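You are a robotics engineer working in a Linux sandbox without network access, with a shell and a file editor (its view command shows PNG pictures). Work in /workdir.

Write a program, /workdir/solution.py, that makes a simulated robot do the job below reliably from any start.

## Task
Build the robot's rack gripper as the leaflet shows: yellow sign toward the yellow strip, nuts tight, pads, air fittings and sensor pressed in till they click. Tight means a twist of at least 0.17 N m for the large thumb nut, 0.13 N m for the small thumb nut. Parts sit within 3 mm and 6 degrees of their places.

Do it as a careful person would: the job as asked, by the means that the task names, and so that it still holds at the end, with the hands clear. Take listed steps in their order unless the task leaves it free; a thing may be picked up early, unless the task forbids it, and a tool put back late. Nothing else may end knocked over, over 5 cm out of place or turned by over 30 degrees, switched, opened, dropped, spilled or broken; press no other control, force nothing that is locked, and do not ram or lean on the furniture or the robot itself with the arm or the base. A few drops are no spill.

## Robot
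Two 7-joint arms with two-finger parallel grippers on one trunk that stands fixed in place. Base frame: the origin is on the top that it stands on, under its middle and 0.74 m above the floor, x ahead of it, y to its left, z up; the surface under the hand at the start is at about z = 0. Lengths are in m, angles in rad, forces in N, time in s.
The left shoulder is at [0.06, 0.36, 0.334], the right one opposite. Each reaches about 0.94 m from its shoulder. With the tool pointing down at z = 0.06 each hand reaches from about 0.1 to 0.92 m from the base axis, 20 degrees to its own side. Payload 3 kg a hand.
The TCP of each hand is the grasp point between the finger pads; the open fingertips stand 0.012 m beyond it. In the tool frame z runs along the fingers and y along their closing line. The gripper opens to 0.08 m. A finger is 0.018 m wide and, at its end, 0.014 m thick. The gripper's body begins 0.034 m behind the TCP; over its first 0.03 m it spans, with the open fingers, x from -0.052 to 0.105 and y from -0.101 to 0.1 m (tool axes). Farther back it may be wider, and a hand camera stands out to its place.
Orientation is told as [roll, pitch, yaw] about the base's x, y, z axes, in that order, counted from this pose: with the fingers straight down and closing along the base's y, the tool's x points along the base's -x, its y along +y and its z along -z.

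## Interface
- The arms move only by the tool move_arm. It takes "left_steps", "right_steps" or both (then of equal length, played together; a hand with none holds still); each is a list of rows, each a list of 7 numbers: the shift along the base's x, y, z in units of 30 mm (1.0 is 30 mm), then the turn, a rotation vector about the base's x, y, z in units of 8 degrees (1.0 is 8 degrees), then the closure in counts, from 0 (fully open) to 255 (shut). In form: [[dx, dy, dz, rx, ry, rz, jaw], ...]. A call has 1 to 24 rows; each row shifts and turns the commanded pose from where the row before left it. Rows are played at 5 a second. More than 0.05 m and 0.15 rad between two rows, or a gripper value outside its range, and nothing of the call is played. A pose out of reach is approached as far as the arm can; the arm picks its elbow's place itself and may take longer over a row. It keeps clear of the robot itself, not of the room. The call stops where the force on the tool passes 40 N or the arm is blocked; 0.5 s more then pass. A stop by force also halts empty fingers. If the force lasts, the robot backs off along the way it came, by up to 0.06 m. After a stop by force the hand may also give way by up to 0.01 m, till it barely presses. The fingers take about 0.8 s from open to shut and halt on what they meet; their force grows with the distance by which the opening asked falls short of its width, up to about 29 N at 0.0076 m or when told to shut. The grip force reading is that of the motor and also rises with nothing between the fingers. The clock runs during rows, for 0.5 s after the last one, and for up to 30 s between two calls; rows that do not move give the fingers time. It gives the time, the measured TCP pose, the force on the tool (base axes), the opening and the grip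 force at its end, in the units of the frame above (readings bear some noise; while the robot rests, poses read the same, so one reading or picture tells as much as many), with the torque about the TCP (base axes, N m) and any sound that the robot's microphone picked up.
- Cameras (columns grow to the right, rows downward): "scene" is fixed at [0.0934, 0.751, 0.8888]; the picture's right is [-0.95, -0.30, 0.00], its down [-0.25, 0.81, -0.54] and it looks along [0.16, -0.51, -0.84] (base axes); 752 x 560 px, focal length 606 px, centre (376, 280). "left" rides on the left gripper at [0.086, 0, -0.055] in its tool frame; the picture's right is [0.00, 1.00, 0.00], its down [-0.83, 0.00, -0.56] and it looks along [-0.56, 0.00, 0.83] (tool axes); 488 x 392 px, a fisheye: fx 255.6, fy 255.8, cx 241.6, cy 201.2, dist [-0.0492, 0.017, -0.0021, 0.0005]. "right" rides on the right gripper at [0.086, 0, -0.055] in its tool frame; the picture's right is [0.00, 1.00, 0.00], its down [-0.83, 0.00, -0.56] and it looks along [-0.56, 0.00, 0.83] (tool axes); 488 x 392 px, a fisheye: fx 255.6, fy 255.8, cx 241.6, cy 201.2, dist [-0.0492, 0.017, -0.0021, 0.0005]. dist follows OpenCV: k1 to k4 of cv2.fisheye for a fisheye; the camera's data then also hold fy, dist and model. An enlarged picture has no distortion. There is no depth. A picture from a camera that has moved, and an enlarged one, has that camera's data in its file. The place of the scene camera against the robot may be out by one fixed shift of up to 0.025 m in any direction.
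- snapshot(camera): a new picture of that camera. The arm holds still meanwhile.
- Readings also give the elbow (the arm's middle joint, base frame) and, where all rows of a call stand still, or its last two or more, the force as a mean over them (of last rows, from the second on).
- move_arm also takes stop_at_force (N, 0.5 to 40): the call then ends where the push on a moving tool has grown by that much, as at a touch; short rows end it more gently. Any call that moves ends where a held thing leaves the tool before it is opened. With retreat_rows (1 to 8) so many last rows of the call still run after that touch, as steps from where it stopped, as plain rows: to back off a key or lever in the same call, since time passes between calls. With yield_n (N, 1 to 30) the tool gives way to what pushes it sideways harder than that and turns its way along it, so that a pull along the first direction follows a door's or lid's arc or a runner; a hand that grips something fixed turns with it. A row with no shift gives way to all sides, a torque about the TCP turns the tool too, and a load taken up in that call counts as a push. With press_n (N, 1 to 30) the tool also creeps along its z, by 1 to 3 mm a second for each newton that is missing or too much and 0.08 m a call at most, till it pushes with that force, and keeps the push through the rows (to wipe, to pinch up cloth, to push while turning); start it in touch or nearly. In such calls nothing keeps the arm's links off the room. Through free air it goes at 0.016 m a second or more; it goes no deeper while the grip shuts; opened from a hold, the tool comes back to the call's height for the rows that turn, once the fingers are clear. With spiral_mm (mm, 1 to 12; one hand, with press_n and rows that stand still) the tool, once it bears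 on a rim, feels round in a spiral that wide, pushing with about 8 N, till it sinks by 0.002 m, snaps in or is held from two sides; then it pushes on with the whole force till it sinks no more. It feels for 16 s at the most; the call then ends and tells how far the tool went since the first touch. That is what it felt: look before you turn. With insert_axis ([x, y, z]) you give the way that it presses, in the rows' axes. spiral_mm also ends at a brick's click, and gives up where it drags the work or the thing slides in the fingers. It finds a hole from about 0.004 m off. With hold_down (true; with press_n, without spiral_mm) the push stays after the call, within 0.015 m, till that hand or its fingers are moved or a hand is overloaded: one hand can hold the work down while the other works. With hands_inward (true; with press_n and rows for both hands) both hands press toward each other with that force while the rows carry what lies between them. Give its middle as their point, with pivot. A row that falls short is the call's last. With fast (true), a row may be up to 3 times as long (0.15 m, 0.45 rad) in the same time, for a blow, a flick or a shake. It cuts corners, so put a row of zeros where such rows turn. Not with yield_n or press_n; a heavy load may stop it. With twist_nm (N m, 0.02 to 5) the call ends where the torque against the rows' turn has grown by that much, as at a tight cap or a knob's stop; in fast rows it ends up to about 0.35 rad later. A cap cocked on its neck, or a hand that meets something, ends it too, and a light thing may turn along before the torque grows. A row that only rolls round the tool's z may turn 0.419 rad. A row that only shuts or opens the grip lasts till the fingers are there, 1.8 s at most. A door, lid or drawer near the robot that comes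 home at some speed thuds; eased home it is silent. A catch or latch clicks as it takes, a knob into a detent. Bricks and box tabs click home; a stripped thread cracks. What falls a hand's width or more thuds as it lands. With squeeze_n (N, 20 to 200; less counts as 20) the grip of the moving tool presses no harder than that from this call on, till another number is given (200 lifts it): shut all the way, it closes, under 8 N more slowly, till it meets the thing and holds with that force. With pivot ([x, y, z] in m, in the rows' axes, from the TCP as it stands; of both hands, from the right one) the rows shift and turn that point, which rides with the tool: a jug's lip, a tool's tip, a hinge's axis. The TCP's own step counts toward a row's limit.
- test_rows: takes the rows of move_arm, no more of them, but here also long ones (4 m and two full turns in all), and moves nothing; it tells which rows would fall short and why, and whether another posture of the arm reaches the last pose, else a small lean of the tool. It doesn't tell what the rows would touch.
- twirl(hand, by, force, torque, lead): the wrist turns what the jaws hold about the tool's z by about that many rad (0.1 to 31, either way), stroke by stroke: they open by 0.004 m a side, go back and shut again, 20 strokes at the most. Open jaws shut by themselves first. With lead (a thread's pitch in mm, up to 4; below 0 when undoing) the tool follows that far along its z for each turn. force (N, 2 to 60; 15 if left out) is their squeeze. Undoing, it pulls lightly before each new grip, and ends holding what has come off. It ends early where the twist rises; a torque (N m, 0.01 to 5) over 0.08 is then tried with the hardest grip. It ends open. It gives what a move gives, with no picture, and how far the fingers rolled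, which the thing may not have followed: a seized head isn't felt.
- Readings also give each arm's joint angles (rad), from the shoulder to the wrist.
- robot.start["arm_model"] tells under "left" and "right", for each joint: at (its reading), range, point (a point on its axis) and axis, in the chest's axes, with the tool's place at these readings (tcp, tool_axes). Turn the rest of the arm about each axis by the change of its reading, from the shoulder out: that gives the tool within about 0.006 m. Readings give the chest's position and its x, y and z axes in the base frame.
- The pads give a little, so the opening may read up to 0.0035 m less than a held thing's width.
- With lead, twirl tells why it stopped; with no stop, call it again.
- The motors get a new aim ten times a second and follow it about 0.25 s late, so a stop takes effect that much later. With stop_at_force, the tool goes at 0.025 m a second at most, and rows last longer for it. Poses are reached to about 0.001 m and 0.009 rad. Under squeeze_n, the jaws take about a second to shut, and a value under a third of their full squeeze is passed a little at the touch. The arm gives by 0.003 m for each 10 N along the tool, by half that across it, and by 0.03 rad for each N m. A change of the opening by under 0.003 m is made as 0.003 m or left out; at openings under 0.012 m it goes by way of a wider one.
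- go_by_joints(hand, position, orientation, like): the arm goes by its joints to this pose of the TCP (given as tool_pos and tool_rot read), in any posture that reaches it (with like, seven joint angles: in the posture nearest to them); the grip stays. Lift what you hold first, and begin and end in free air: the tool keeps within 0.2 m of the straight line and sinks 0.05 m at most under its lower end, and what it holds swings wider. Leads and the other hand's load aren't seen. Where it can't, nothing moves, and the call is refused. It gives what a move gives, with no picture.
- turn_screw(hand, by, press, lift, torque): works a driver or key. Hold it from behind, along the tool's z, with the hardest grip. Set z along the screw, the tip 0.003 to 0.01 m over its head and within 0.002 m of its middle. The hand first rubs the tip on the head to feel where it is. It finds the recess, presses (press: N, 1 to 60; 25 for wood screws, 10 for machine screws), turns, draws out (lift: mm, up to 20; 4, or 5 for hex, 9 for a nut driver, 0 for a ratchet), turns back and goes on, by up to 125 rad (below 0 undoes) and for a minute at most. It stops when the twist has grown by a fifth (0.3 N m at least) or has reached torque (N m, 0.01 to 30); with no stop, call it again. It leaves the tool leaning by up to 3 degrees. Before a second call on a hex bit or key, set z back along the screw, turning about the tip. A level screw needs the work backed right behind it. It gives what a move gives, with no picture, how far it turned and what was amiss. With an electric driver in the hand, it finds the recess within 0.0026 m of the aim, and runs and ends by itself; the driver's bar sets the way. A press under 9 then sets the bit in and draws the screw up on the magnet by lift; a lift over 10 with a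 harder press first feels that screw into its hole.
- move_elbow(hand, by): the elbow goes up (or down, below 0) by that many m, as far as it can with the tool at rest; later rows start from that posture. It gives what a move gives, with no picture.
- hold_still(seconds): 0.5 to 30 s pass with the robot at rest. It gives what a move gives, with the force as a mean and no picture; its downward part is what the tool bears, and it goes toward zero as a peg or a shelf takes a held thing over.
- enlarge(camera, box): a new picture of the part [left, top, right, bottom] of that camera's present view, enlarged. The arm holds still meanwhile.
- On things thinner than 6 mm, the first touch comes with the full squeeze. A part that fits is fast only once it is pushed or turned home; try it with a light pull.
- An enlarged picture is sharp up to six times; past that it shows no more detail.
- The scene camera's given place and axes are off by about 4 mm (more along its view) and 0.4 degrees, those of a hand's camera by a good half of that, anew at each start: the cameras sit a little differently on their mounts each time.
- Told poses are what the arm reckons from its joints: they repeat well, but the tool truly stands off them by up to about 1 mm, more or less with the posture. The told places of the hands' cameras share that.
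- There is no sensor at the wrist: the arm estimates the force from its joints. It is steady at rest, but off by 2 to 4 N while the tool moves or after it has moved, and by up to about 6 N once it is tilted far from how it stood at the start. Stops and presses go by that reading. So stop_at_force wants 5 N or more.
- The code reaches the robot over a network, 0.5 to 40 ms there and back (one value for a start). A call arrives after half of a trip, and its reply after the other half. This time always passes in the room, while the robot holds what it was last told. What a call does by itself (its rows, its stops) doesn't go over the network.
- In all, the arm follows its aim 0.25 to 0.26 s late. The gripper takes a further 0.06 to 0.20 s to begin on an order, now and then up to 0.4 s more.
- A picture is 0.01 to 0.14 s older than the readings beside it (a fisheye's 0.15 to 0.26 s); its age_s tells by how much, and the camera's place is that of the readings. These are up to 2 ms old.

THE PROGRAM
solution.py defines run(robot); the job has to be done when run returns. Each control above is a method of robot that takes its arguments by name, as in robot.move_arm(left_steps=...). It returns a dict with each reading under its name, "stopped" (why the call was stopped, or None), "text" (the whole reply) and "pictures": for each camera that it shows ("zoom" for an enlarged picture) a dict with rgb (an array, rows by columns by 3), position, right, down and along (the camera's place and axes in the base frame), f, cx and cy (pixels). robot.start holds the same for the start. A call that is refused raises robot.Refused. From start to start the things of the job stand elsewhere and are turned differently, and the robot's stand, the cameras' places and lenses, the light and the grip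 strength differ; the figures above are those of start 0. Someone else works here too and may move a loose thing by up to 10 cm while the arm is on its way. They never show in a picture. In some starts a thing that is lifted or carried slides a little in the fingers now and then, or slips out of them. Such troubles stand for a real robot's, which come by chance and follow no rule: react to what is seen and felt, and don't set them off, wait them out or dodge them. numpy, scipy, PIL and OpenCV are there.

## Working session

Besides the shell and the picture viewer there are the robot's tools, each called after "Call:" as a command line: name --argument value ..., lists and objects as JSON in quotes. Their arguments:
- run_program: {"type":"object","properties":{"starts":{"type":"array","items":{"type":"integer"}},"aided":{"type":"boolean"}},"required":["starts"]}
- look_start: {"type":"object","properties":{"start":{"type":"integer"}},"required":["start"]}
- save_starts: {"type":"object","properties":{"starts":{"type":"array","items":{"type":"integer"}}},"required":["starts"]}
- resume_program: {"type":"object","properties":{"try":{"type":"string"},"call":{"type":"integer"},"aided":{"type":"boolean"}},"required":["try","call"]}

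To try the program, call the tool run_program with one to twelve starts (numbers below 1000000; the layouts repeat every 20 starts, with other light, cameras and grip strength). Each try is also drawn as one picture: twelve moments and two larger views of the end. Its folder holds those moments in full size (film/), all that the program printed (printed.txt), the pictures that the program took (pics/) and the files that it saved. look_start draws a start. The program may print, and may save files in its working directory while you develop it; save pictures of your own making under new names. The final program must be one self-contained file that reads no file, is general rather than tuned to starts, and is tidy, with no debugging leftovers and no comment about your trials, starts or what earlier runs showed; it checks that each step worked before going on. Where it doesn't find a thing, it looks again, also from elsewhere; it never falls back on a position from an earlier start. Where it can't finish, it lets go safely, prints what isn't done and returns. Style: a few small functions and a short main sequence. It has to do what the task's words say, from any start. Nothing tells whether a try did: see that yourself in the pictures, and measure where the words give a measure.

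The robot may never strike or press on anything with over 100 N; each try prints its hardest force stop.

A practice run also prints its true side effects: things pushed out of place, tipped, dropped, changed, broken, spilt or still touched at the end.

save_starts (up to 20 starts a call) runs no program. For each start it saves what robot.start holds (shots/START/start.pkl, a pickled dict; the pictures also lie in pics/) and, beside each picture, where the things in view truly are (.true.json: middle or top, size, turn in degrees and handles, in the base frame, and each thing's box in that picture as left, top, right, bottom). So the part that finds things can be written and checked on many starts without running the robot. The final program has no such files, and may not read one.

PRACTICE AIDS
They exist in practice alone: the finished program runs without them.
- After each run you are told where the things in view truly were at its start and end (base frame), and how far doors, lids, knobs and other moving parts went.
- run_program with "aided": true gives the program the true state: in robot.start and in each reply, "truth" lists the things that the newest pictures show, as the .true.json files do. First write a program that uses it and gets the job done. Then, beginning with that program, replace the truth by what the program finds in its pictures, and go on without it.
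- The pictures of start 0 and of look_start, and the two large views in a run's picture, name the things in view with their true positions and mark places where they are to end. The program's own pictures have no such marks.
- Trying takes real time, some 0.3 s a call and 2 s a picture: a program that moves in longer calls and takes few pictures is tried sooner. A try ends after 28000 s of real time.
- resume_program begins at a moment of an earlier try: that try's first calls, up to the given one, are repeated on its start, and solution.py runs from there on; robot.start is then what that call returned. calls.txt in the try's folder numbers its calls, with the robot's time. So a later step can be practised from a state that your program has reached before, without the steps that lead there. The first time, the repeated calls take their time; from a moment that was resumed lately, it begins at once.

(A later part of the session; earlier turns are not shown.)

View /workdir/dev/a.png

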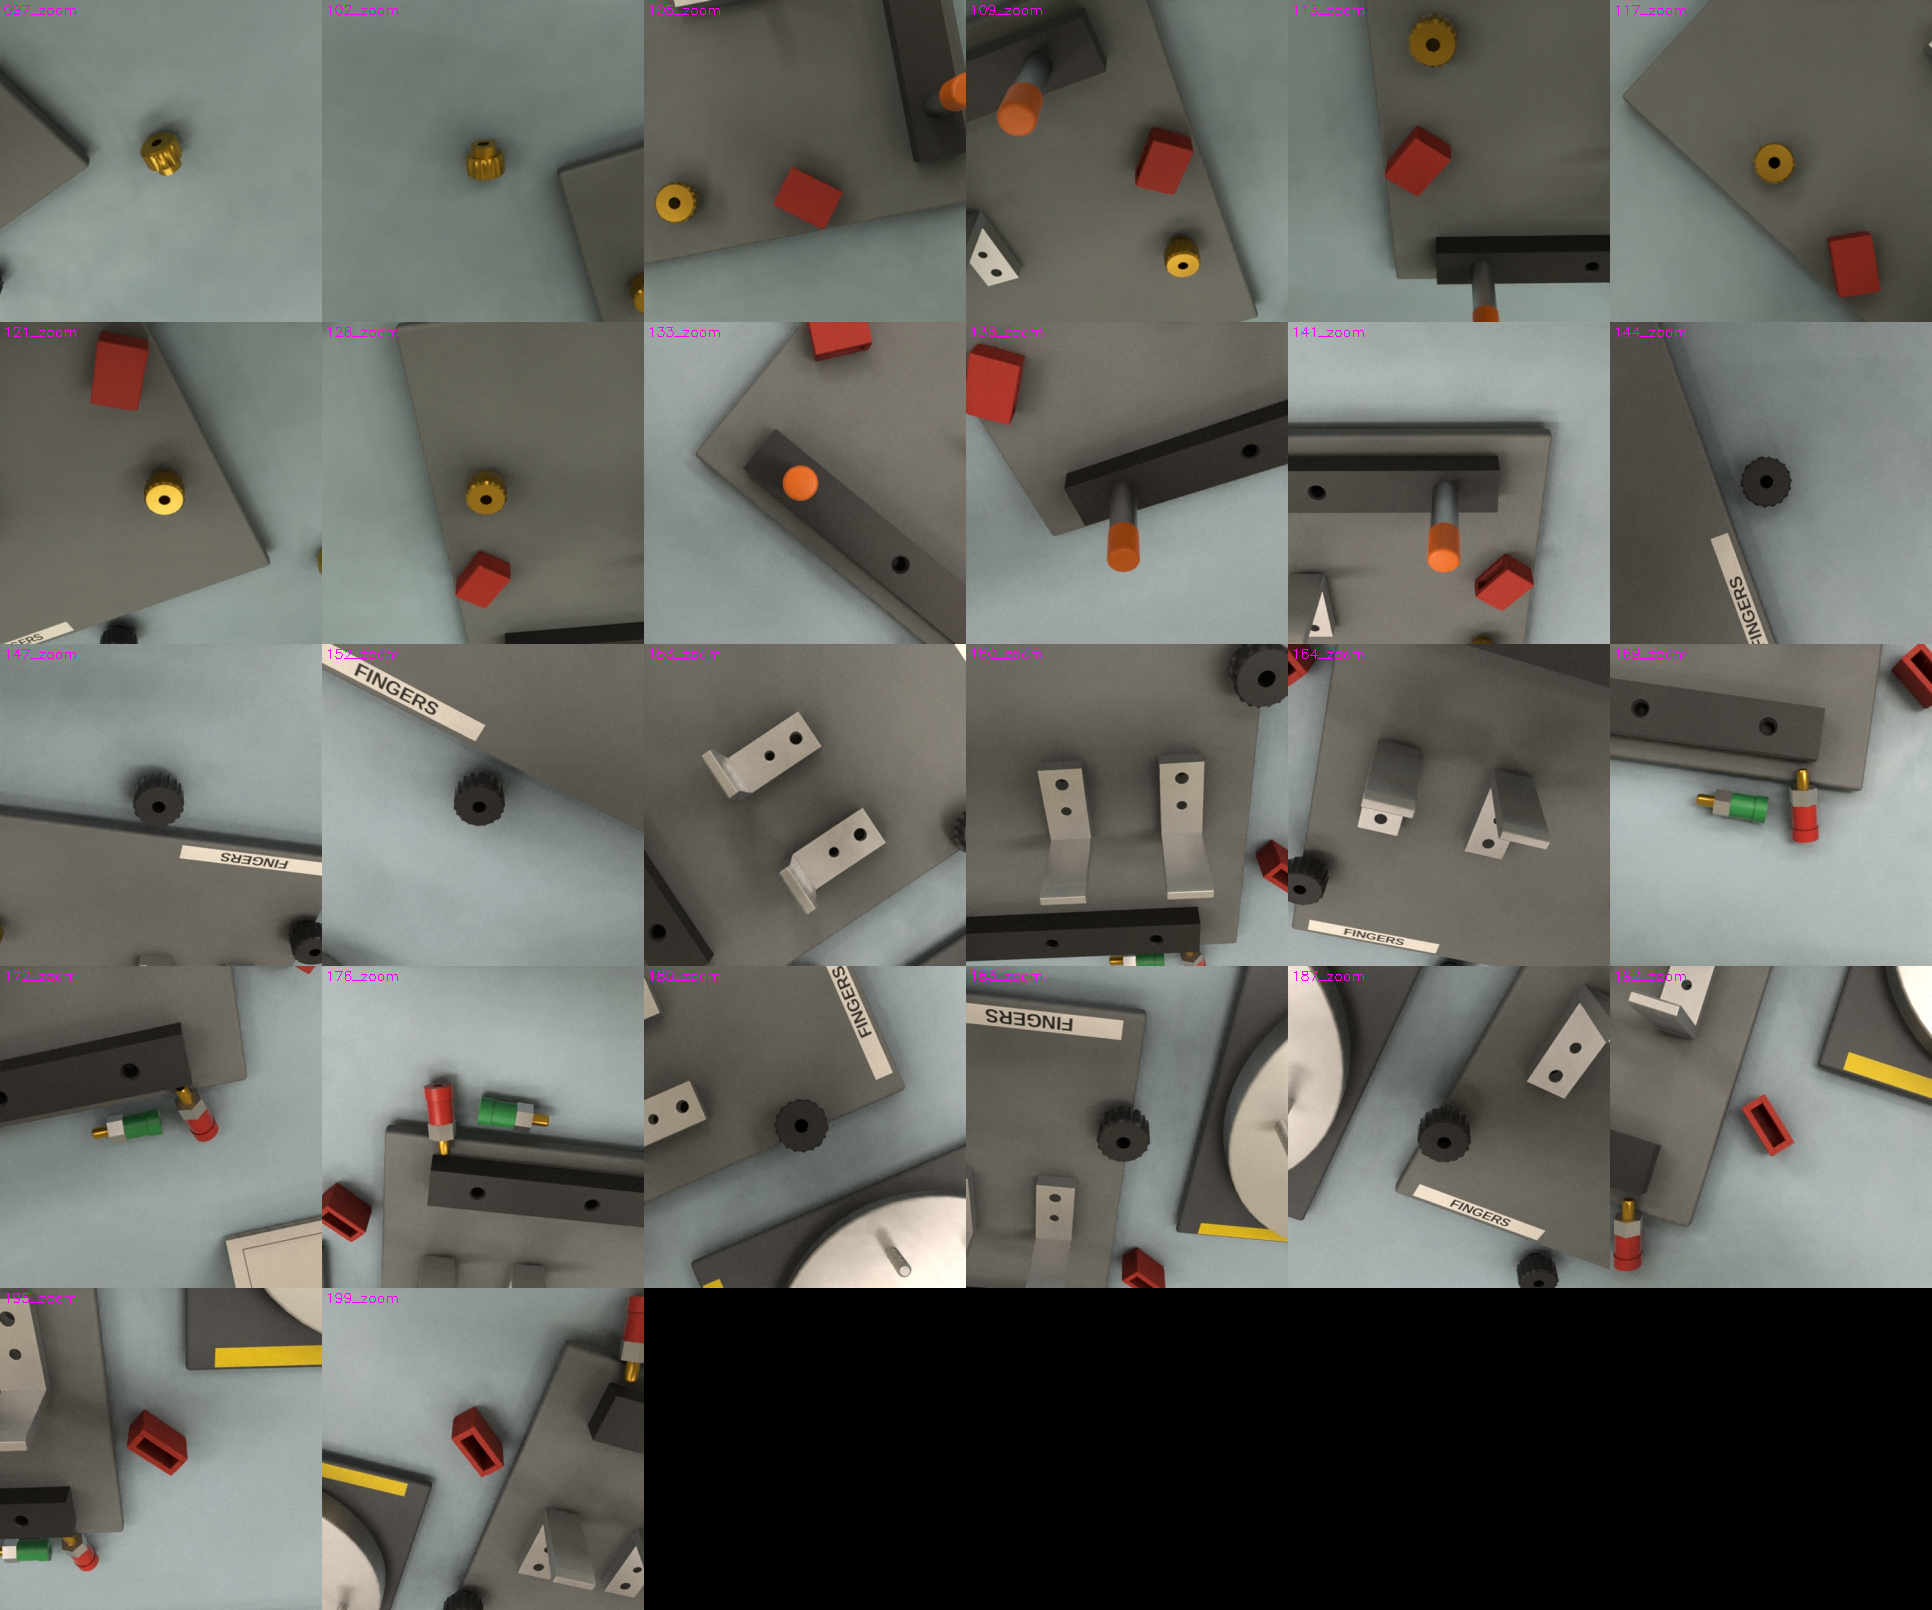

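Call:
run_program --starts '[100,101,102,103,104,105,106,107,108,109,111,112]' --aided true

```text
start 100: the program ran to its end; ended at 194 s after 125 calls; force stops 0; side effects: none; picture: runs/020_start100/film.png
truly, at the start (base frame, m): tool plate middle [0.38, 0.195, 0.026], turned -83.0 degrees; adapter plate middle [0.4, 0.431, 0.022], turned -107.0 degrees; gripper body middle [0.299, 0.533, 0.041], turned -117.0 degrees; gripper finger middle [0.386, 0.028, 0.035], turned 116.0 degrees; gripper finger middle [0.406, -0.03, 0.035], turned -159.0 degrees; large thumb nut middle [0.223, -0.042, 0.009], turned 169.0 degrees; small thumb nut middle [0.29, -0.175, 0.008], turned 178.0 degrees; finger pad middle [0.389, -0.106, 0.018], turned -30.0 degrees; large thumb nut middle [0.216, 0.004, 0.009], turned 10.0 degrees; small thumb nut middle [0.22, -0.176, 0.008], turned -134.0 degrees; finger pad middle [0.435, -0.144, 0.018], turned 179.0 degrees; green air fitting middle [0.421, -0.226, 0.007], turned 132.0 degrees; red air fitting middle [0.334, -0.112, 0.018], turned 168.0 degrees; rack sensor middle [0.444, -0.1, 0.043], turned -90.0 degrees; gripper leaflet middle [0.643, 0.116, 0.133], turned -91.0 degrees; finger parts board middle [0.352, -0.04, 0.012], turned -90.0 degrees
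truly, at the end (base frame, m): tool plate middle [0.38, 0.195, 0.026], turned -83.0 degrees; adapter plate middle [0.4, 0.431, 0.022], turned -107.0 degrees; gripper body middle [0.299, 0.533, 0.041], turned -117.0 degrees; gripper finger middle [0.386, 0.028, 0.035], turned 116.0 degrees; gripper finger middle [0.406, -0.03, 0.035], turned -159.0 degrees; large thumb nut middle [0.223, -0.042, 0.009], turned 169.0 degrees; small thumb nut middle [0.29, -0.175, 0.008], turned 178.0 degrees; finger pad middle [0.389, -0.106, 0.018], turned -30.0 degrees; large thumb nut middle [0.216, 0.004, 0.009], turned 10.0 degrees; small thumb nut middle [0.22, -0.176, 0.008], turned -134.0 degrees; finger pad middle [0.435, -0.144, 0.018], turned 179.0 degrees; green air fitting middle [0.421, -0.226, 0.007], turned 132.0 degrees; red air fitting middle [0.334, -0.112, 0.018], turned 168.0 degrees; rack sensor middle [0.444, -0.1, 0.043], turned -90.0 degrees; finger parts board middle [0.352, -0.04, 0.012], turned -90.0 degrees; gripper leaflet middle [0.643, 0.116, 0.133], turned -91.0 degrees
34 pictures 193.7

start 101: the program ran to its end; ended at 248 s after 157 calls; force stops 0; side effects: none; picture: runs/020_start101/film.png
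truly, at the start (base frame, m): tool plate middle [0.367, 0.159, 0.026], turned -86.0 degrees; adapter plate middle [0.412, 0.407, 0.022], turned -88.0 degrees; gripper body middle [0.248, 0.41, 0.041], turned -171.0 degrees; gripper finger middle [0.36, 0.014, 0.035], turned 154.0 degrees; gripper finger middle [0.399, -0.085, 0.035], turned -14.0 degrees; large thumb nut middle [0.189, -0.007, 0.009], turned -84.0 degrees; small thumb nut middle [0.314, -0.131, 0.019], turned -115.0 degrees; finger pad middle [0.398, -0.171, 0.018], turned -146.0 degrees; large thumb nut middle [0.298, 0.034, 0.009], turned 159.0 degrees; small thumb nut middle [0.202, -0.179, 0.008], turned -140.0 degrees; finger pad middle [0.431, 0.017, 0.018], turned 112.0 degrees; green air fitting middle [0.526, -0.187, 0.007], turned -21.0 degrees; red air fitting middle [0.422, -0.216, 0.007], turned -106.0 degrees; rack sensor middle [0.444, -0.15, 0.043], turned -90.0 degrees; gripper leaflet middle [0.652, 0.151, 0.133], turned -89.0 degrees; gripper body board middle [0.342, 0.405, 0.009], turned -88.0 degrees
truly, at the end (base frame, m): tool plate middle [0.367, 0.159, 0.026], turned -86.0 degrees; adapter plate middle [0.412, 0.407, 0.022], turned -88.0 degrees; gripper body middle [0.248, 0.41, 0.041], turned -171.0 degrees; gripper finger middle [0.36, 0.014, 0.035], turned 154.0 degrees; gripper finger middle [0.399, -0.085, 0.035], turned -14.0 degrees; large thumb nut middle [0.189, -0.007, 0.009], turned -84.0 degrees; small thumb nut middle [0.314, -0.131, 0.019], turned -115.0 degrees; finger pad middle [0.398, -0.171, 0.018], turned -146.0 degrees; large thumb nut middle [0.298, 0.034, 0.009], turned 159.0 degrees; small thumb nut middle [0.202, -0.179, 0.008], turned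 -140.0 degrees; finger pad middle [0.431, 0.017, 0.018], turned 112.0 degrees; green air fitting middle [0.526, -0.187, 0.007], turned -21.0 degrees; red air fitting middle [0.422, -0.216, 0.007], turned -106.0 degrees; rack sensor middle [0.444, -0.15, 0.043], turned -90.0 degrees; finger parts board middle [0.352, -0.09, 0.012], turned -90.0 degrees; gripper body board middle [0.342, 0.405, 0.009], turned -88.0 degrees
42 pictures 247.6

start 102: the program ran to its end; ended at 228 s after 139 calls; force stops 0; side effects: none; picture: runs/020_start102/film.png
truly, at the start (base frame, m): tool plate middle [0.307, 0.194, 0.026], turned -83.0 degrees; adapter plate middle [0.435, 0.474, 0.022], turned -77.0 degrees; gripper body middle [0.312, 0.503, 0.041], turned -159.0 degrees; gripper finger middle [0.397, -0.038, 0.035], turned -171.0 degrees; gripper finger middle [0.512, 0.036, 0.01], turned -148.0 degrees; large thumb nut middle [0.32, -0.051, 0.02], turned 167.0 degrees; small thumb nut middle [0.196, -0.066, 0.008], turned 66.0 degrees; finger pad middle [0.443, -0.16, 0.013], turned 33.0 degrees; large thumb nut middle [0.185, 0.047, 0.009], turned -75.0 degrees; small thumb nut middle [0.264, -0.196, 0.009], turned 43.0 degrees; finger pad middle [0.406, -0.098, 0.018], turned 32.0 degrees; green air fitting middle [0.363, 0.014, 0.018], turned -170.0 degrees; red air fitting middle [0.373, -0.206, 0.007], turned -89.0 degrees; rack sensor middle [0.444, -0.1, 0.043], turned -90.0 degrees; gripper leaflet middle [0.644, 0.239, 0.133], turned -89.0 degrees; finger parts board middle [0.352, -0.04, 0.012], turned -90.0 degrees
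truly, at the end (base frame, m): tool plate middle [0.307, 0.194, 0.026], turned -83.0 degrees; adapter plate middle [0.435, 0.474, 0.022], turned -77.0 degrees; gripper body middle [0.312, 0.503, 0.041], turned -159.0 degrees; gripper finger middle [0.397, -0.038, 0.035], turned -171.0 degrees; gripper finger middle [0.512, 0.036, 0.01], turned -148.0 degrees; large thumb nut middle [0.32, -0.051, 0.02], turned 167.0 degrees; finger pad middle [0.443, -0.16, 0.013], turned 33.0 degrees; large thumb nut middle [0.185, 0.047, 0.009], turned -75.0 degrees; small thumb nut middle [0.264, -0.196, 0.009], turned 43.0 degrees; finger pad middle [0.406, -0.098, 0.018], turned 32.0 degrees; green air fitting middle [0.363, 0.014, 0.018], turned -170.0 degrees; red air fitting middle [0.373, -0.206, 0.007], turned -89.0 degrees; rack sensor middle [0.444, -0.1, 0.043], turned -90.0 degrees; finger parts board middle [0.352, -0.04, 0.012], turned -90.0 degrees
37 pictures 228.1

start 103: the program ran to its end; ended at 199 s after 128 calls; force stops 0; side effects: none; picture: runs/020_start103/film.png
truly, at the start (base frame, m): tool plate middle [0.322, 0.153, 0.026], turned -90.0 degrees; adapter plate middle [0.395, 0.385, 0.022], turned -93.0 degrees; gripper body middle [0.272, 0.484, 0.041], turned 139.0 degrees; gripper finger middle [0.287, 0.052, 0.022], turned -81.0 degrees; gripper finger middle [0.395, 0.013, 0.035], turned 89.0 degrees; large thumb nut middle [0.229, 0.006, 0.02], turned -31.0 degrees; small thumb nut middle [0.216, -0.183, 0.019], turned -176.0 degrees; finger pad middle [0.392, -0.214, 0.01], turned 16.0 degrees; large thumb nut middle [0.14, 0.056, 0.009], turned 32.0 degrees; small thumb nut middle [0.146, -0.188, 0.008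], turned -139.0 degrees; finger pad middle [0.311, -0.049, 0.018], turned 18.0 degrees; green air fitting middle [0.294, -0.127, 0.018], turned 139.0 degrees; red air fitting middle [0.36, -0.062, 0.018], turned -64.0 degrees; rack sensor middle [0.404, -0.144, 0.043], turned -89.0 degrees; gripper leaflet middle [0.577, 0.117, 0.133], turned -94.0 degrees; finger parts board middle [0.311, -0.085, 0.012], turned -89.0 degrees
truly, at the end (base frame, m): tool plate middle [0.322, 0.153, 0.026], turned -90.0 degrees; adapter plate middle [0.395, 0.385, 0.022], turned -93.0 degrees; gripper body middle [0.272, 0.484, 0.041], turned 139.0 degrees; gripper finger middle [0.287, 0.052, 0.022], turned -81.0 degrees; gripper finger middle [0.395, 0.013, 0.035], turned 89.0 degrees; large thumb nut middle [0.229, 0.006, 0.02], turned -31.0 degrees; small thumb nut middle [0.216, -0.183, 0.019], turned -176.0 degrees; finger pad middle [0.392, -0.214, 0.01], turned 16.0 degrees; large thumb nut middle [0.14, 0.056, 0.009], turned 32.0 degrees; finger pad middle [0.311, -0.049, 0.018], turned 18.0 degrees; green air fitting middle [0.294, -0.127, 0.018], turned 139.0 degrees; red air fitting middle [0.36, -0.062, 0.018], turned -64.0 degrees; rack sensor middle [0.404, -0.144, 0.043], turned -89.0 degrees; finger parts board middle [0.311, -0.085, 0.012], turned -89.0 degrees; gripper body board middle [0.325, 0.388, 0.009], turned -93.0 degrees; gripper leaflet middle [0.577, 0.117, 0.133], turned -94.0 degrees
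33 pictures 199.4

start 104: the program ran to its end; ended at 287 s after 174 calls; force stops 0; side effects: none; picture: runs/020_start104/film.png
truly, at the start (base frame, m): tool plate middle [0.33, 0.191, 0.026], turned 90.0 degrees; adapter plate middle [0.418, 0.465, 0.022], turned -96.0 degrees; gripper body middle [0.267, 0.535, 0.041], turned 107.0 degrees; gripper finger middle [0.395, -0.106, 0.035], turned 94.0 degrees; gripper finger middle [0.366, 0.055, 0.035], turned -93.0 degrees; large thumb nut middle [0.299, -0.003, 0.02], turned 93.0 degrees; small thumb nut middle [0.213, -0.093, 0.008], turned 22.0 degrees; finger pad middle [0.373, -0.026, 0.018], turned 17.0 degrees; large thumb nut middle [0.199, 0.159, 0.009], turned 36.0 degrees; small thumb nut middle [0.249, -0.192, 0.008], turned -22.0 degrees; finger pad middle [0.455, 0.086, 0.01], turned -170.0 degrees; green air fitting middle [0.402, -0.217, 0.007], turned 80.0 degrees; red air fitting middle [0.421, -0.002, 0.018], turned 105.0 degrees; rack sensor middle [0.444, -0.1, 0.043], turned -90.0 degrees; gripper leaflet middle [0.63, 0.122, 0.133], turned -80.0 degrees; finger parts board middle [0.352, -0.04, 0.012], turned -90.0 degrees
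truly, at the end (base frame, m): tool plate middle [0.33, 0.191, 0.026], turned 90.0 degrees; adapter plate middle [0.418, 0.465, 0.022], turned -96.0 degrees; gripper body middle [0.267, 0.535, 0.041], turned 107.0 degrees; gripper finger middle [0.395, -0.106, 0.035], turned 94.0 degrees; gripper finger middle [0.366, 0.055, 0.035], turned -93.0 degrees; large thumb nut middle [0.299, -0.003, 0.02], turned 93.0 degrees; small thumb nut middle [0.213, -0.093, 0.008], turned 22.0 degrees; finger pad middle [0.373, -0.026, 0.018], turned 17.0 degrees; large thumb nut middle [0.199, 0.159, 0.009], turned 36.0 degrees; small thumb nut middle [0.249, -0.192, 0.008], turned -22.0 degrees; finger pad middle [0.455, 0.086, 0.01], turned -170.0 degrees; green air fitting middle [0.402, -0.217, 0.007], turned 80.0 degrees; red air fitting middle [0.421, -0.002, 0.018], turned 105.0 degrees; rack sensor middle [0.444, -0.1, 0.043], turned -90.0 degrees; finger parts board middle [0.352, -0.04, 0.012], turned -90.0 degrees; gripper body board middle [0.348, 0.472, 0.009], turned -96.0 degrees
46 pictures 286.9

start 105: the program ran to its end; ended at 208 s after 128 calls; force stops 0; side effects: none; picture: runs/020_start105/film.png
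truly, at the start (base frame, m): tool plate middle [0.348, 0.204, 0.026], turned -81.0 degrees; adapter plate middle [0.417, 0.425, 0.022], turned -97.0 degrees; gripper body middle [0.288, 0.427, 0.041], turned -173.0 degrees; gripper finger middle [0.397, -0.179, 0.024], turned 8.0 degrees; gripper finger middle [0.36, 0.015, 0.035], turned -19.0 degrees; large thumb nut middle [0.205, 0.005, 0.009], turned -179.0 degrees; small thumb nut middle [0.178, -0.098, 0.008], turned 92.0 degrees; finger pad middle [0.369, 0.088, 0.01], turned -171.0 degrees; large thumb nut middle [0.195, -0.038, 0.009], turned 166.0 degrees; small thumb nut middle [0.324, -0.16, 0.009], turned -131.0 degrees; finger pad middle [0.387, -0.035, 0.018], turned -25.0 degrees; green air fitting middle [0.397, -0.075, 0.018], turned -122.0 degrees; red air fitting middle [0.413, 0.014, 0.018], turned 134.0 degrees; rack sensor middle [0.444, -0.1, 0.043], turned -90.0 degrees; gripper leaflet middle [0.634, 0.14, 0.133], turned -79.0 degrees; gripper body board middle [0.348, 0.433, 0.009], turned -97.0 degrees
truly, at the end (base frame, m): tool plate middle [0.348, 0.204, 0.026], turned -81.0 degrees; adapter plate middle [0.417, 0.425, 0.022], turned -97.0 degrees; gripper body middle [0.288, 0.427, 0.041], turned -173.0 degrees; gripper finger middle [0.397, -0.179, 0.024], turned 8.0 degrees; gripper finger middle [0.36, 0.015, 0.035], turned -19.0 degrees; finger pad middle [0.369, 0.088, 0.01], turned -171.0 degrees; small thumb nut middle [0.324, -0.16, 0.009], turned -131.0 degrees; finger pad middle [0.387, -0.035, 0.018], turned -25.0 degrees; green air fitting middle [0.397, -0.075, 0.018], turned -122.0 degrees; red air fitting middle [0.413, 0.014, 0.018], turned 134.0 degrees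; rack sensor middle [0.444, -0.1, 0.043], turned -90.0 degrees; finger parts board middle [0.352, -0.04, 0.012], turned -90.0 degrees; gripper leaflet middle [0.634, 0.14, 0.133], turned -79.0 degrees; gripper body board middle [0.348, 0.433, 0.009], turned -97.0 degrees
34 pictures 207.6

start 106: the program ran to its end; ended at 232 s after 143 calls; force stops 0; side effects: none; picture: runs/020_start106/film.png
truly, at the start (base frame, m): tool plate middle [0.332, 0.2, 0.026], turned -90.0 degrees; adapter plate middle [0.408, 0.431, 0.022], turned -91.0 degrees; gripper body middle [0.257, 0.501, 0.041], turned 159.0 degrees; gripper finger middle [0.449, -0.137, 0.035], turned -95.0 degrees; gripper finger middle [0.385, -0.018, 0.035], turned 12.0 degrees; large thumb nut middle [0.214, 0.143, 0.009], turned -87.0 degrees; small thumb nut middle [0.215, -0.135, 0.008], turned -114.0 degrees; finger pad middle [0.389, 0.086, 0.012], turned 58.0 degrees; large thumb nut middle [0.21, 0.045, 0.011], turned 84.0 degrees; small thumb nut middle [0.259, -0.113, 0.019], turned -18.0 degrees; finger pad middle [0.49, -0.049, 0.01], turned 75.0 degrees; green air fitting middle [0.359, -0.086, 0.018], turned -176.0 degrees; red air fitting middle [0.418, -0.012, 0.018], turned 74.0 degrees; rack sensor middle [0.444, -0.1, 0.043], turned -90.0 degrees; gripper leaflet middle [0.665, 0.2, 0.133], turned -94.0 degrees; gripper body board middle [0.338, 0.432, 0.009], turned -91.0 degrees
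truly, at the end (base frame, m): tool plate middle [0.332, 0.2, 0.026], turned -90.0 degrees; adapter plate middle [0.408, 0.431, 0.022], turned -91.0 degrees; gripper body middle [0.257, 0.501, 0.041], turned 159.0 degrees; gripper finger middle [0.449, -0.137, 0.035], turned -95.0 degrees; gripper finger middle [0.385, -0.018, 0.035], turned 12.0 degrees; large thumb nut middle [0.214, 0.143, 0.009], turned -87.0 degrees; small thumb nut middle [0.215, -0.135, 0.008], turned -114.0 degrees; finger pad middle [0.389, 0.086, 0.012], turned 58.0 degrees; large thumb nut middle [0.21, 0.045, 0.011], turned 84.0 degrees; small thumb nut middle [0.259, -0.113, 0.019], turned -18.0 degrees; finger pad middle [0.49, -0.049, 0.01], turned 75.0 degrees; green air fitting middle [0.359, -0.086, 0.018], turned -176.0 degrees; red air fitting middle [0.418, -0.012, 0.018], turned 74.0 degrees; rack sensor middle [0.444, -0.1, 0.043], turned -90.0 degrees; finger parts board middle [0.352, -0.04, 0.012], turned -90.0 degrees; gripper body board middle [0.338, 0.432, 0.009], turned -91.0 degrees
37 pictures 232.0

start 107: the program ran to its end; ended at 213 s after 129 calls; force stops 0; side effects: none; picture: runs/020_start107/film.png
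truly, at the start (base frame, m): tool plate middle [0.384, 0.204, 0.026], turned -84.0 degrees; adapter plate middle [0.427, 0.428, 0.022], turned -96.0 degrees; gripper body middle [0.284, 0.462, 0.041], turned -96.0 degrees; gripper finger middle [0.41, -0.188, 0.01], turned 77.0 degrees; gripper finger middle [0.408, -0.026, 0.035], turned -44.0 degrees; large thumb nut middle [0.188, 0.055, 0.009], turned -51.0 degrees; small thumb nut middle [0.24, -0.179, 0.008], turned -79.0 degrees; finger pad middle [0.404, -0.097, 0.018], turned -1.0 degrees; large thumb nut middle [0.244, -0.024, 0.02], turned 123.0 degrees; small thumb nut middle [0.269, -0.073, 0.019], turned 71.0 degrees; finger pad middle [0.366, -0.137, 0.018], turned -46.0 degrees; green air fitting middle [0.378, 0.024, 0.018], turned 97.0 degrees; red air fitting middle [0.44, 0.093, 0.007], turned -106.0 degrees; rack sensor middle [0.444, -0.1, 0.043], turned -90.0 degrees; gripper leaflet middle [0.652, 0.219, 0.133], turned -83.0 degrees; finger parts board middle [0.352, -0.04, 0.012], turned -90.0 degrees
truly, at the end (base frame, m): tool plate middle [0.384, 0.204, 0.026], turned -84.0 degrees; adapter plate middle [0.427, 0.428, 0.022], turned -96.0 degrees; gripper body middle [0.284, 0.462, 0.041], turned -96.0 degrees; gripper finger middle [0.41, -0.188, 0.01], turned 77.0 degrees; gripper finger middle [0.408, -0.026, 0.035], turned -44.0 degrees; large thumb nut middle [0.188, 0.055, 0.009], turned -51.0 degrees; small thumb nut middle [0.24, -0.179, 0.008], turned -79.0 degrees; finger pad middle [0.404, -0.097, 0.018], turned -1.0 degrees; large thumb nut middle [0.244, -0.024, 0.02], turned 123.0 degrees; small thumb nut middle [0.269, -0.073, 0.019], turned 71.0 degrees; finger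 pad middle [0.366, -0.137, 0.018], turned -46.0 degrees; green air fitting middle [0.378, 0.024, 0.018], turned 97.0 degrees; red air fitting middle [0.44, 0.093, 0.007], turned -106.0 degrees; rack sensor middle [0.444, -0.1, 0.043], turned -90.0 degrees; finger parts board middle [0.352, -0.04, 0.012], turned -90.0 degrees; gripper leaflet middle [0.652, 0.219, 0.133], turned -83.0 degrees
35 pictures 212.7

start 108: the program ran to its end; ended at 212 s after 137 calls; force stops 0; side effects: none; picture: runs/020_start108/film.png
truly, at the start (base frame, m): tool plate middle [0.331, 0.11, 0.026], turned -82.0 degrees; adapter plate middle [0.372, 0.33, 0.022], turned -90.0 degrees; gripper body middle [0.231, 0.365, 0.041], turned -84.0 degrees; gripper finger middle [0.354, -0.17, 0.035], turned 148.0 degrees; gripper finger middle [0.301, -0.164, 0.035], turned -149.0 degrees; large thumb nut middle [0.15, 0.002, 0.009], turned -26.0 degrees; small thumb nut middle [0.129, -0.187, 0.008], turned -69.0 degrees; finger pad middle [0.391, -0.021, 0.014], turned -150.0 degrees; large thumb nut middle [0.274, -0.048, 0.02], turned 43.0 degrees; small thumb nut middle [0.237, -0.276, 0.009], turned 0.0 degrees; finger pad middle [0.345, -0.018, 0.007], turned -3.0 degrees; green air fitting middle [0.43, -0.177, 0.007], turned 106.0 degrees; red air fitting middle [0.344, -0.241, 0.018], turned -163.0 degrees; rack sensor middle [0.394, -0.2, 0.043], turned -90.0 degrees; gripper leaflet middle [0.583, 0.098, 0.133], turned -98.0 degrees
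truly, at the end (base frame, m): tool plate middle [0.331, 0.11, 0.026], turned -82.0 degrees; adapter plate middle [0.372, 0.33, 0.022], turned -90.0 degrees; gripper body middle [0.231, 0.365, 0.041], turned -84.0 degrees; gripper finger middle [0.354, -0.17, 0.035], turned 148.0 degrees; gripper finger middle [0.301, -0.164, 0.035], turned -149.0 degrees; large thumb nut middle [0.15, 0.002, 0.009], turned -26.0 degrees; small thumb nut middle [0.129, -0.187, 0.008], turned -69.0 degrees; finger pad middle [0.391, -0.021, 0.014], turned -150.0 degrees; large thumb nut middle [0.274, -0.048, 0.02], turned 43.0 degrees; small thumb nut middle [0.237, -0.276, 0.009], turned 0.0 degrees; finger pad middle [0.345, -0.018, 0.007], turned -3.0 degrees; green air fitting middle [0.43, -0.177, 0.007], turned 106.0 degrees; red air fitting middle [0.344, -0.241, 0.018], turned -163.0 degrees; rack sensor middle [0.394, -0.2, 0.043], turned -90.0 degrees; finger parts board middle [0.302, -0.14, 0.012], turned -90.0 degrees; gripper body board middle [0.302, 0.33, 0.009], turned -90.0 degrees
35 pictures 211.7

start 109: the program ran to its end; ended at 234 s after 139 calls; force stops 0; side effects: none; picture: runs/020_start109/film.png
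truly, at the start (base frame, m): tool plate middle [0.345, 0.199, 0.026], turned -92.0 degrees; adapter plate middle [0.425, 0.474, 0.022], turned -82.0 degrees; gripper body middle [0.291, 0.471, 0.041], turned 15.0 degrees; gripper finger middle [0.377, 0.067, 0.035], turned -131.0 degrees; gripper finger middle [0.401, 0.011, 0.035], turned 117.0 degrees; large thumb nut middle [0.254, -0.014, 0.02], turned -25.0 degrees; small thumb nut middle [0.197, -0.119, 0.008], turned -121.0 degrees; finger pad middle [0.411, -0.092, 0.018], turned 174.0 degrees; large thumb nut middle [0.186, 0.121, 0.009], turned 76.0 degrees; small thumb nut middle [0.265, -0.106, 0.019], turned 47.0 degrees; finger pad middle [0.397, -0.119, 0.018], turned -4.0 degrees; green air fitting middle [0.37, -0.066, 0.018], turned -69.0 degrees; red air fitting middle [0.481, -0.157, 0.007], turned -169.0 degrees; rack sensor middle [0.457, -0.097, 0.043], turned -90.0 degrees; gripper leaflet middle [0.646, 0.184, 0.133], turned -87.0 degrees; gripper body board middle [0.356, 0.464, 0.009], turned -82.0 degrees
truly, at the end (base frame, m): tool plate middle [0.345, 0.199, 0.026], turned -92.0 degrees; adapter plate middle [0.425, 0.474, 0.022], turned -82.0 degrees; gripper body middle [0.291, 0.471, 0.041], turned 15.0 degrees; gripper finger middle [0.377, 0.067, 0.035], turned -131.0 degrees; gripper finger middle [0.401, 0.011, 0.035], turned 117.0 degrees; large thumb nut middle [0.254, -0.014, 0.02], turned -25.0 degrees; small thumb nut middle [0.197, -0.119, 0.008], turned -121.0 degrees; finger pad middle [0.411, -0.092, 0.018], turned 174.0 degrees; large thumb nut middle [0.186, 0.121, 0.009], turned 76.0 degrees; small thumb nut middle [0.265, -0.106, 0.019], turned 47.0 degrees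; finger pad middle [0.397, -0.119, 0.018], turned -4.0 degrees; green air fitting middle [0.37, -0.066, 0.018], turned -69.0 degrees; red air fitting middle [0.481, -0.157, 0.007], turned -169.0 degrees; rack sensor middle [0.457, -0.097, 0.043], turned -90.0 degrees; finger parts board middle [0.365, -0.037, 0.012], turned -90.0 degrees; gripper body board middle [0.356, 0.464, 0.009], turned -82.0 degrees
36 pictures 233.9

start 111: the program ran to its end; ended at 202 s after 134 calls; force stops 0; side effects: none; picture: runs/020_start111/film.png
truly, at the start (base frame, m): tool plate middle [0.415, 0.091, 0.026], turned 81.0 degrees; adapter plate middle [0.41, 0.342, 0.022], turned -103.0 degrees; gripper body middle [0.257, 0.367, 0.041], turned 153.0 degrees; gripper finger middle [0.355, -0.065, 0.035], turned -90.0 degrees; gripper finger middle [0.355, -0.12, 0.035], turned -90.0 degrees; large thumb nut middle [0.297, -0.013, 0.011], turned -39.0 degrees; small thumb nut middle [0.252, -0.168, 0.019], turned -177.0 degrees; finger pad middle [0.418, -0.113, 0.018], turned 85.0 degrees; large thumb nut middle [0.196, 0.011, 0.009], turned -141.0 degrees; small thumb nut middle [0.301, -0.279, 0.008], turned -126.0 degrees; finger pad middle [0.389, -0.21, 0.018], turned -18.0 degrees; green air fitting middle [0.485, -0.078, 0.007], turned -17.0 degrees; red air fitting middle [0.421, -0.276, 0.007], turned -27.0 degrees; rack sensor middle [0.444, -0.2, 0.043], turned -90.0 degrees; gripper leaflet middle [0.643, 0.066, 0.133], turned -90.0 degrees; finger parts board middle [0.352, -0.14, 0.012], turned -90.0 degrees
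truly, at the end (base frame, m): tool plate middle [0.415, 0.091, 0.026], turned 81.0 degrees; adapter plate middle [0.41, 0.342, 0.022], turned -103.0 degrees; gripper body middle [0.257, 0.367, 0.041], turned 153.0 degrees; gripper finger middle [0.355, -0.065, 0.035], turned -90.0 degrees; gripper finger middle [0.355, -0.12, 0.035], turned -90.0 degrees; large thumb nut middle [0.297, -0.013, 0.011], turned -39.0 degrees; small thumb nut middle [0.252, -0.168, 0.019], turned -177.0 degrees; finger pad middle [0.418, -0.113, 0.018], turned 85.0 degrees; large thumb nut middle [0.196, 0.011, 0.009], turned -141.0 degrees; small thumb nut middle [0.301, -0.279, 0.008], turned -126.0 degrees; finger pad middle [0.389, -0.21, 0.018], turned -18.0 degrees; green air fitting middle [0.485, -0.078, 0.007], turned -17.0 degrees; red air fitting middle [0.421, -0.276, 0.007], turned -27.0 degrees; rack sensor middle [0.444, -0.2, 0.043], turned -90.0 degrees; finger parts board middle [0.352, -0.14, 0.012], turned -90.0 degrees; gripper body board middle [0.342, 0.358, 0.009], turned -103.0 degrees
37 pictures 201.7

start 112: the program ran to its end; ended at 183 s after 116 calls; force stops 0; side effects: none; picture: runs/020_start112/film.png
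truly, at the start (base frame, m): tool plate middle [0.369, 0.202, 0.026], turned -3.0 degrees; adapter plate middle [0.414, 0.426, 0.022], turned -95.0 degrees; gripper body middle [0.256, 0.465, 0.041], turned 122.0 degrees; gripper finger middle [0.394, 0.038, 0.035], turned -153.0 degrees; gripper finger middle [0.357, -0.068, 0.035], turned -27.0 degrees; large thumb nut middle [0.208, 0.023, 0.009], turned 175.0 degrees; small thumb nut middle [0.223, -0.141, 0.008], turned -158.0 degrees; finger pad middle [0.442, -0.165, 0.012], turned -128.0 degrees; large thumb nut middle [0.221, 0.067, 0.009], turned -127.0 degrees; small thumb nut middle [0.243, -0.094, 0.019], turned 162.0 degrees; finger pad middle [0.354, -0.143, 0.018], turned 0.0 degrees; green air fitting middle [0.344, -0.017, 0.018], turned -70.0 degrees; red air fitting middle [0.414, -0.036, 0.018], turned 60.0 degrees; rack sensor middle [0.444, -0.1, 0.043], turned -90.0 degrees; gripper leaflet middle [0.641, 0.103, 0.133], turned -89.0 degrees; gripper body board middle [0.344, 0.432, 0.009], turned -95.0 degrees
truly, at the end (base frame, m): tool plate middle [0.369, 0.202, 0.026], turned -3.0 degrees; adapter plate middle [0.414, 0.426, 0.022], turned -95.0 degrees; gripper body middle [0.256, 0.465, 0.041], turned 122.0 degrees; gripper finger middle [0.394, 0.038, 0.035], turned -153.0 degrees; gripper finger middle [0.357, -0.068, 0.035], turned -27.0 degrees; large thumb nut middle [0.208, 0.023, 0.009], turned 175.0 degrees; finger pad middle [0.442, -0.165, 0.012], turned -128.0 degrees; large thumb nut middle [0.221, 0.067, 0.009], turned -127.0 degrees; finger pad middle [0.354, -0.143, 0.018], turned 0.0 degrees; red air fitting middle [0.414, -0.036, 0.018], turned 60.0 degrees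; rack sensor middle [0.444, -0.1, 0.043], turned -90.0 degrees; finger parts board middle [0.352, -0.04, 0.012], turned -90.0 degrees; gripper body board middle [0.344, 0.432, 0.009], turned -95.0 degrees
30 pictures 182.9
```

```bash
cd /workdir; grep -E "REFUSED|STOP" runs/020_*/trace.txt | cut -c1-250; grep -c TEST runs/020_*/trace.txt | tr '\n' ' '
```

```text
runs/020_start100/trace.txt:0 runs/020_start101/trace.txt:2 runs/020_start102/trace.txt:0 runs/020_start103/trace.txt:2 runs/020_start104/trace.txt:0 runs/020_start105/trace.txt:0 runs/020_start106/trace.txt:0 runs/020_start107/trace.txt:0 runs/020_start108/trace.txt:2 runs/020_start109/trace.txt:0 runs/020_start111/trace.txt:0 runs/020_start112/trace.txt:2 
```

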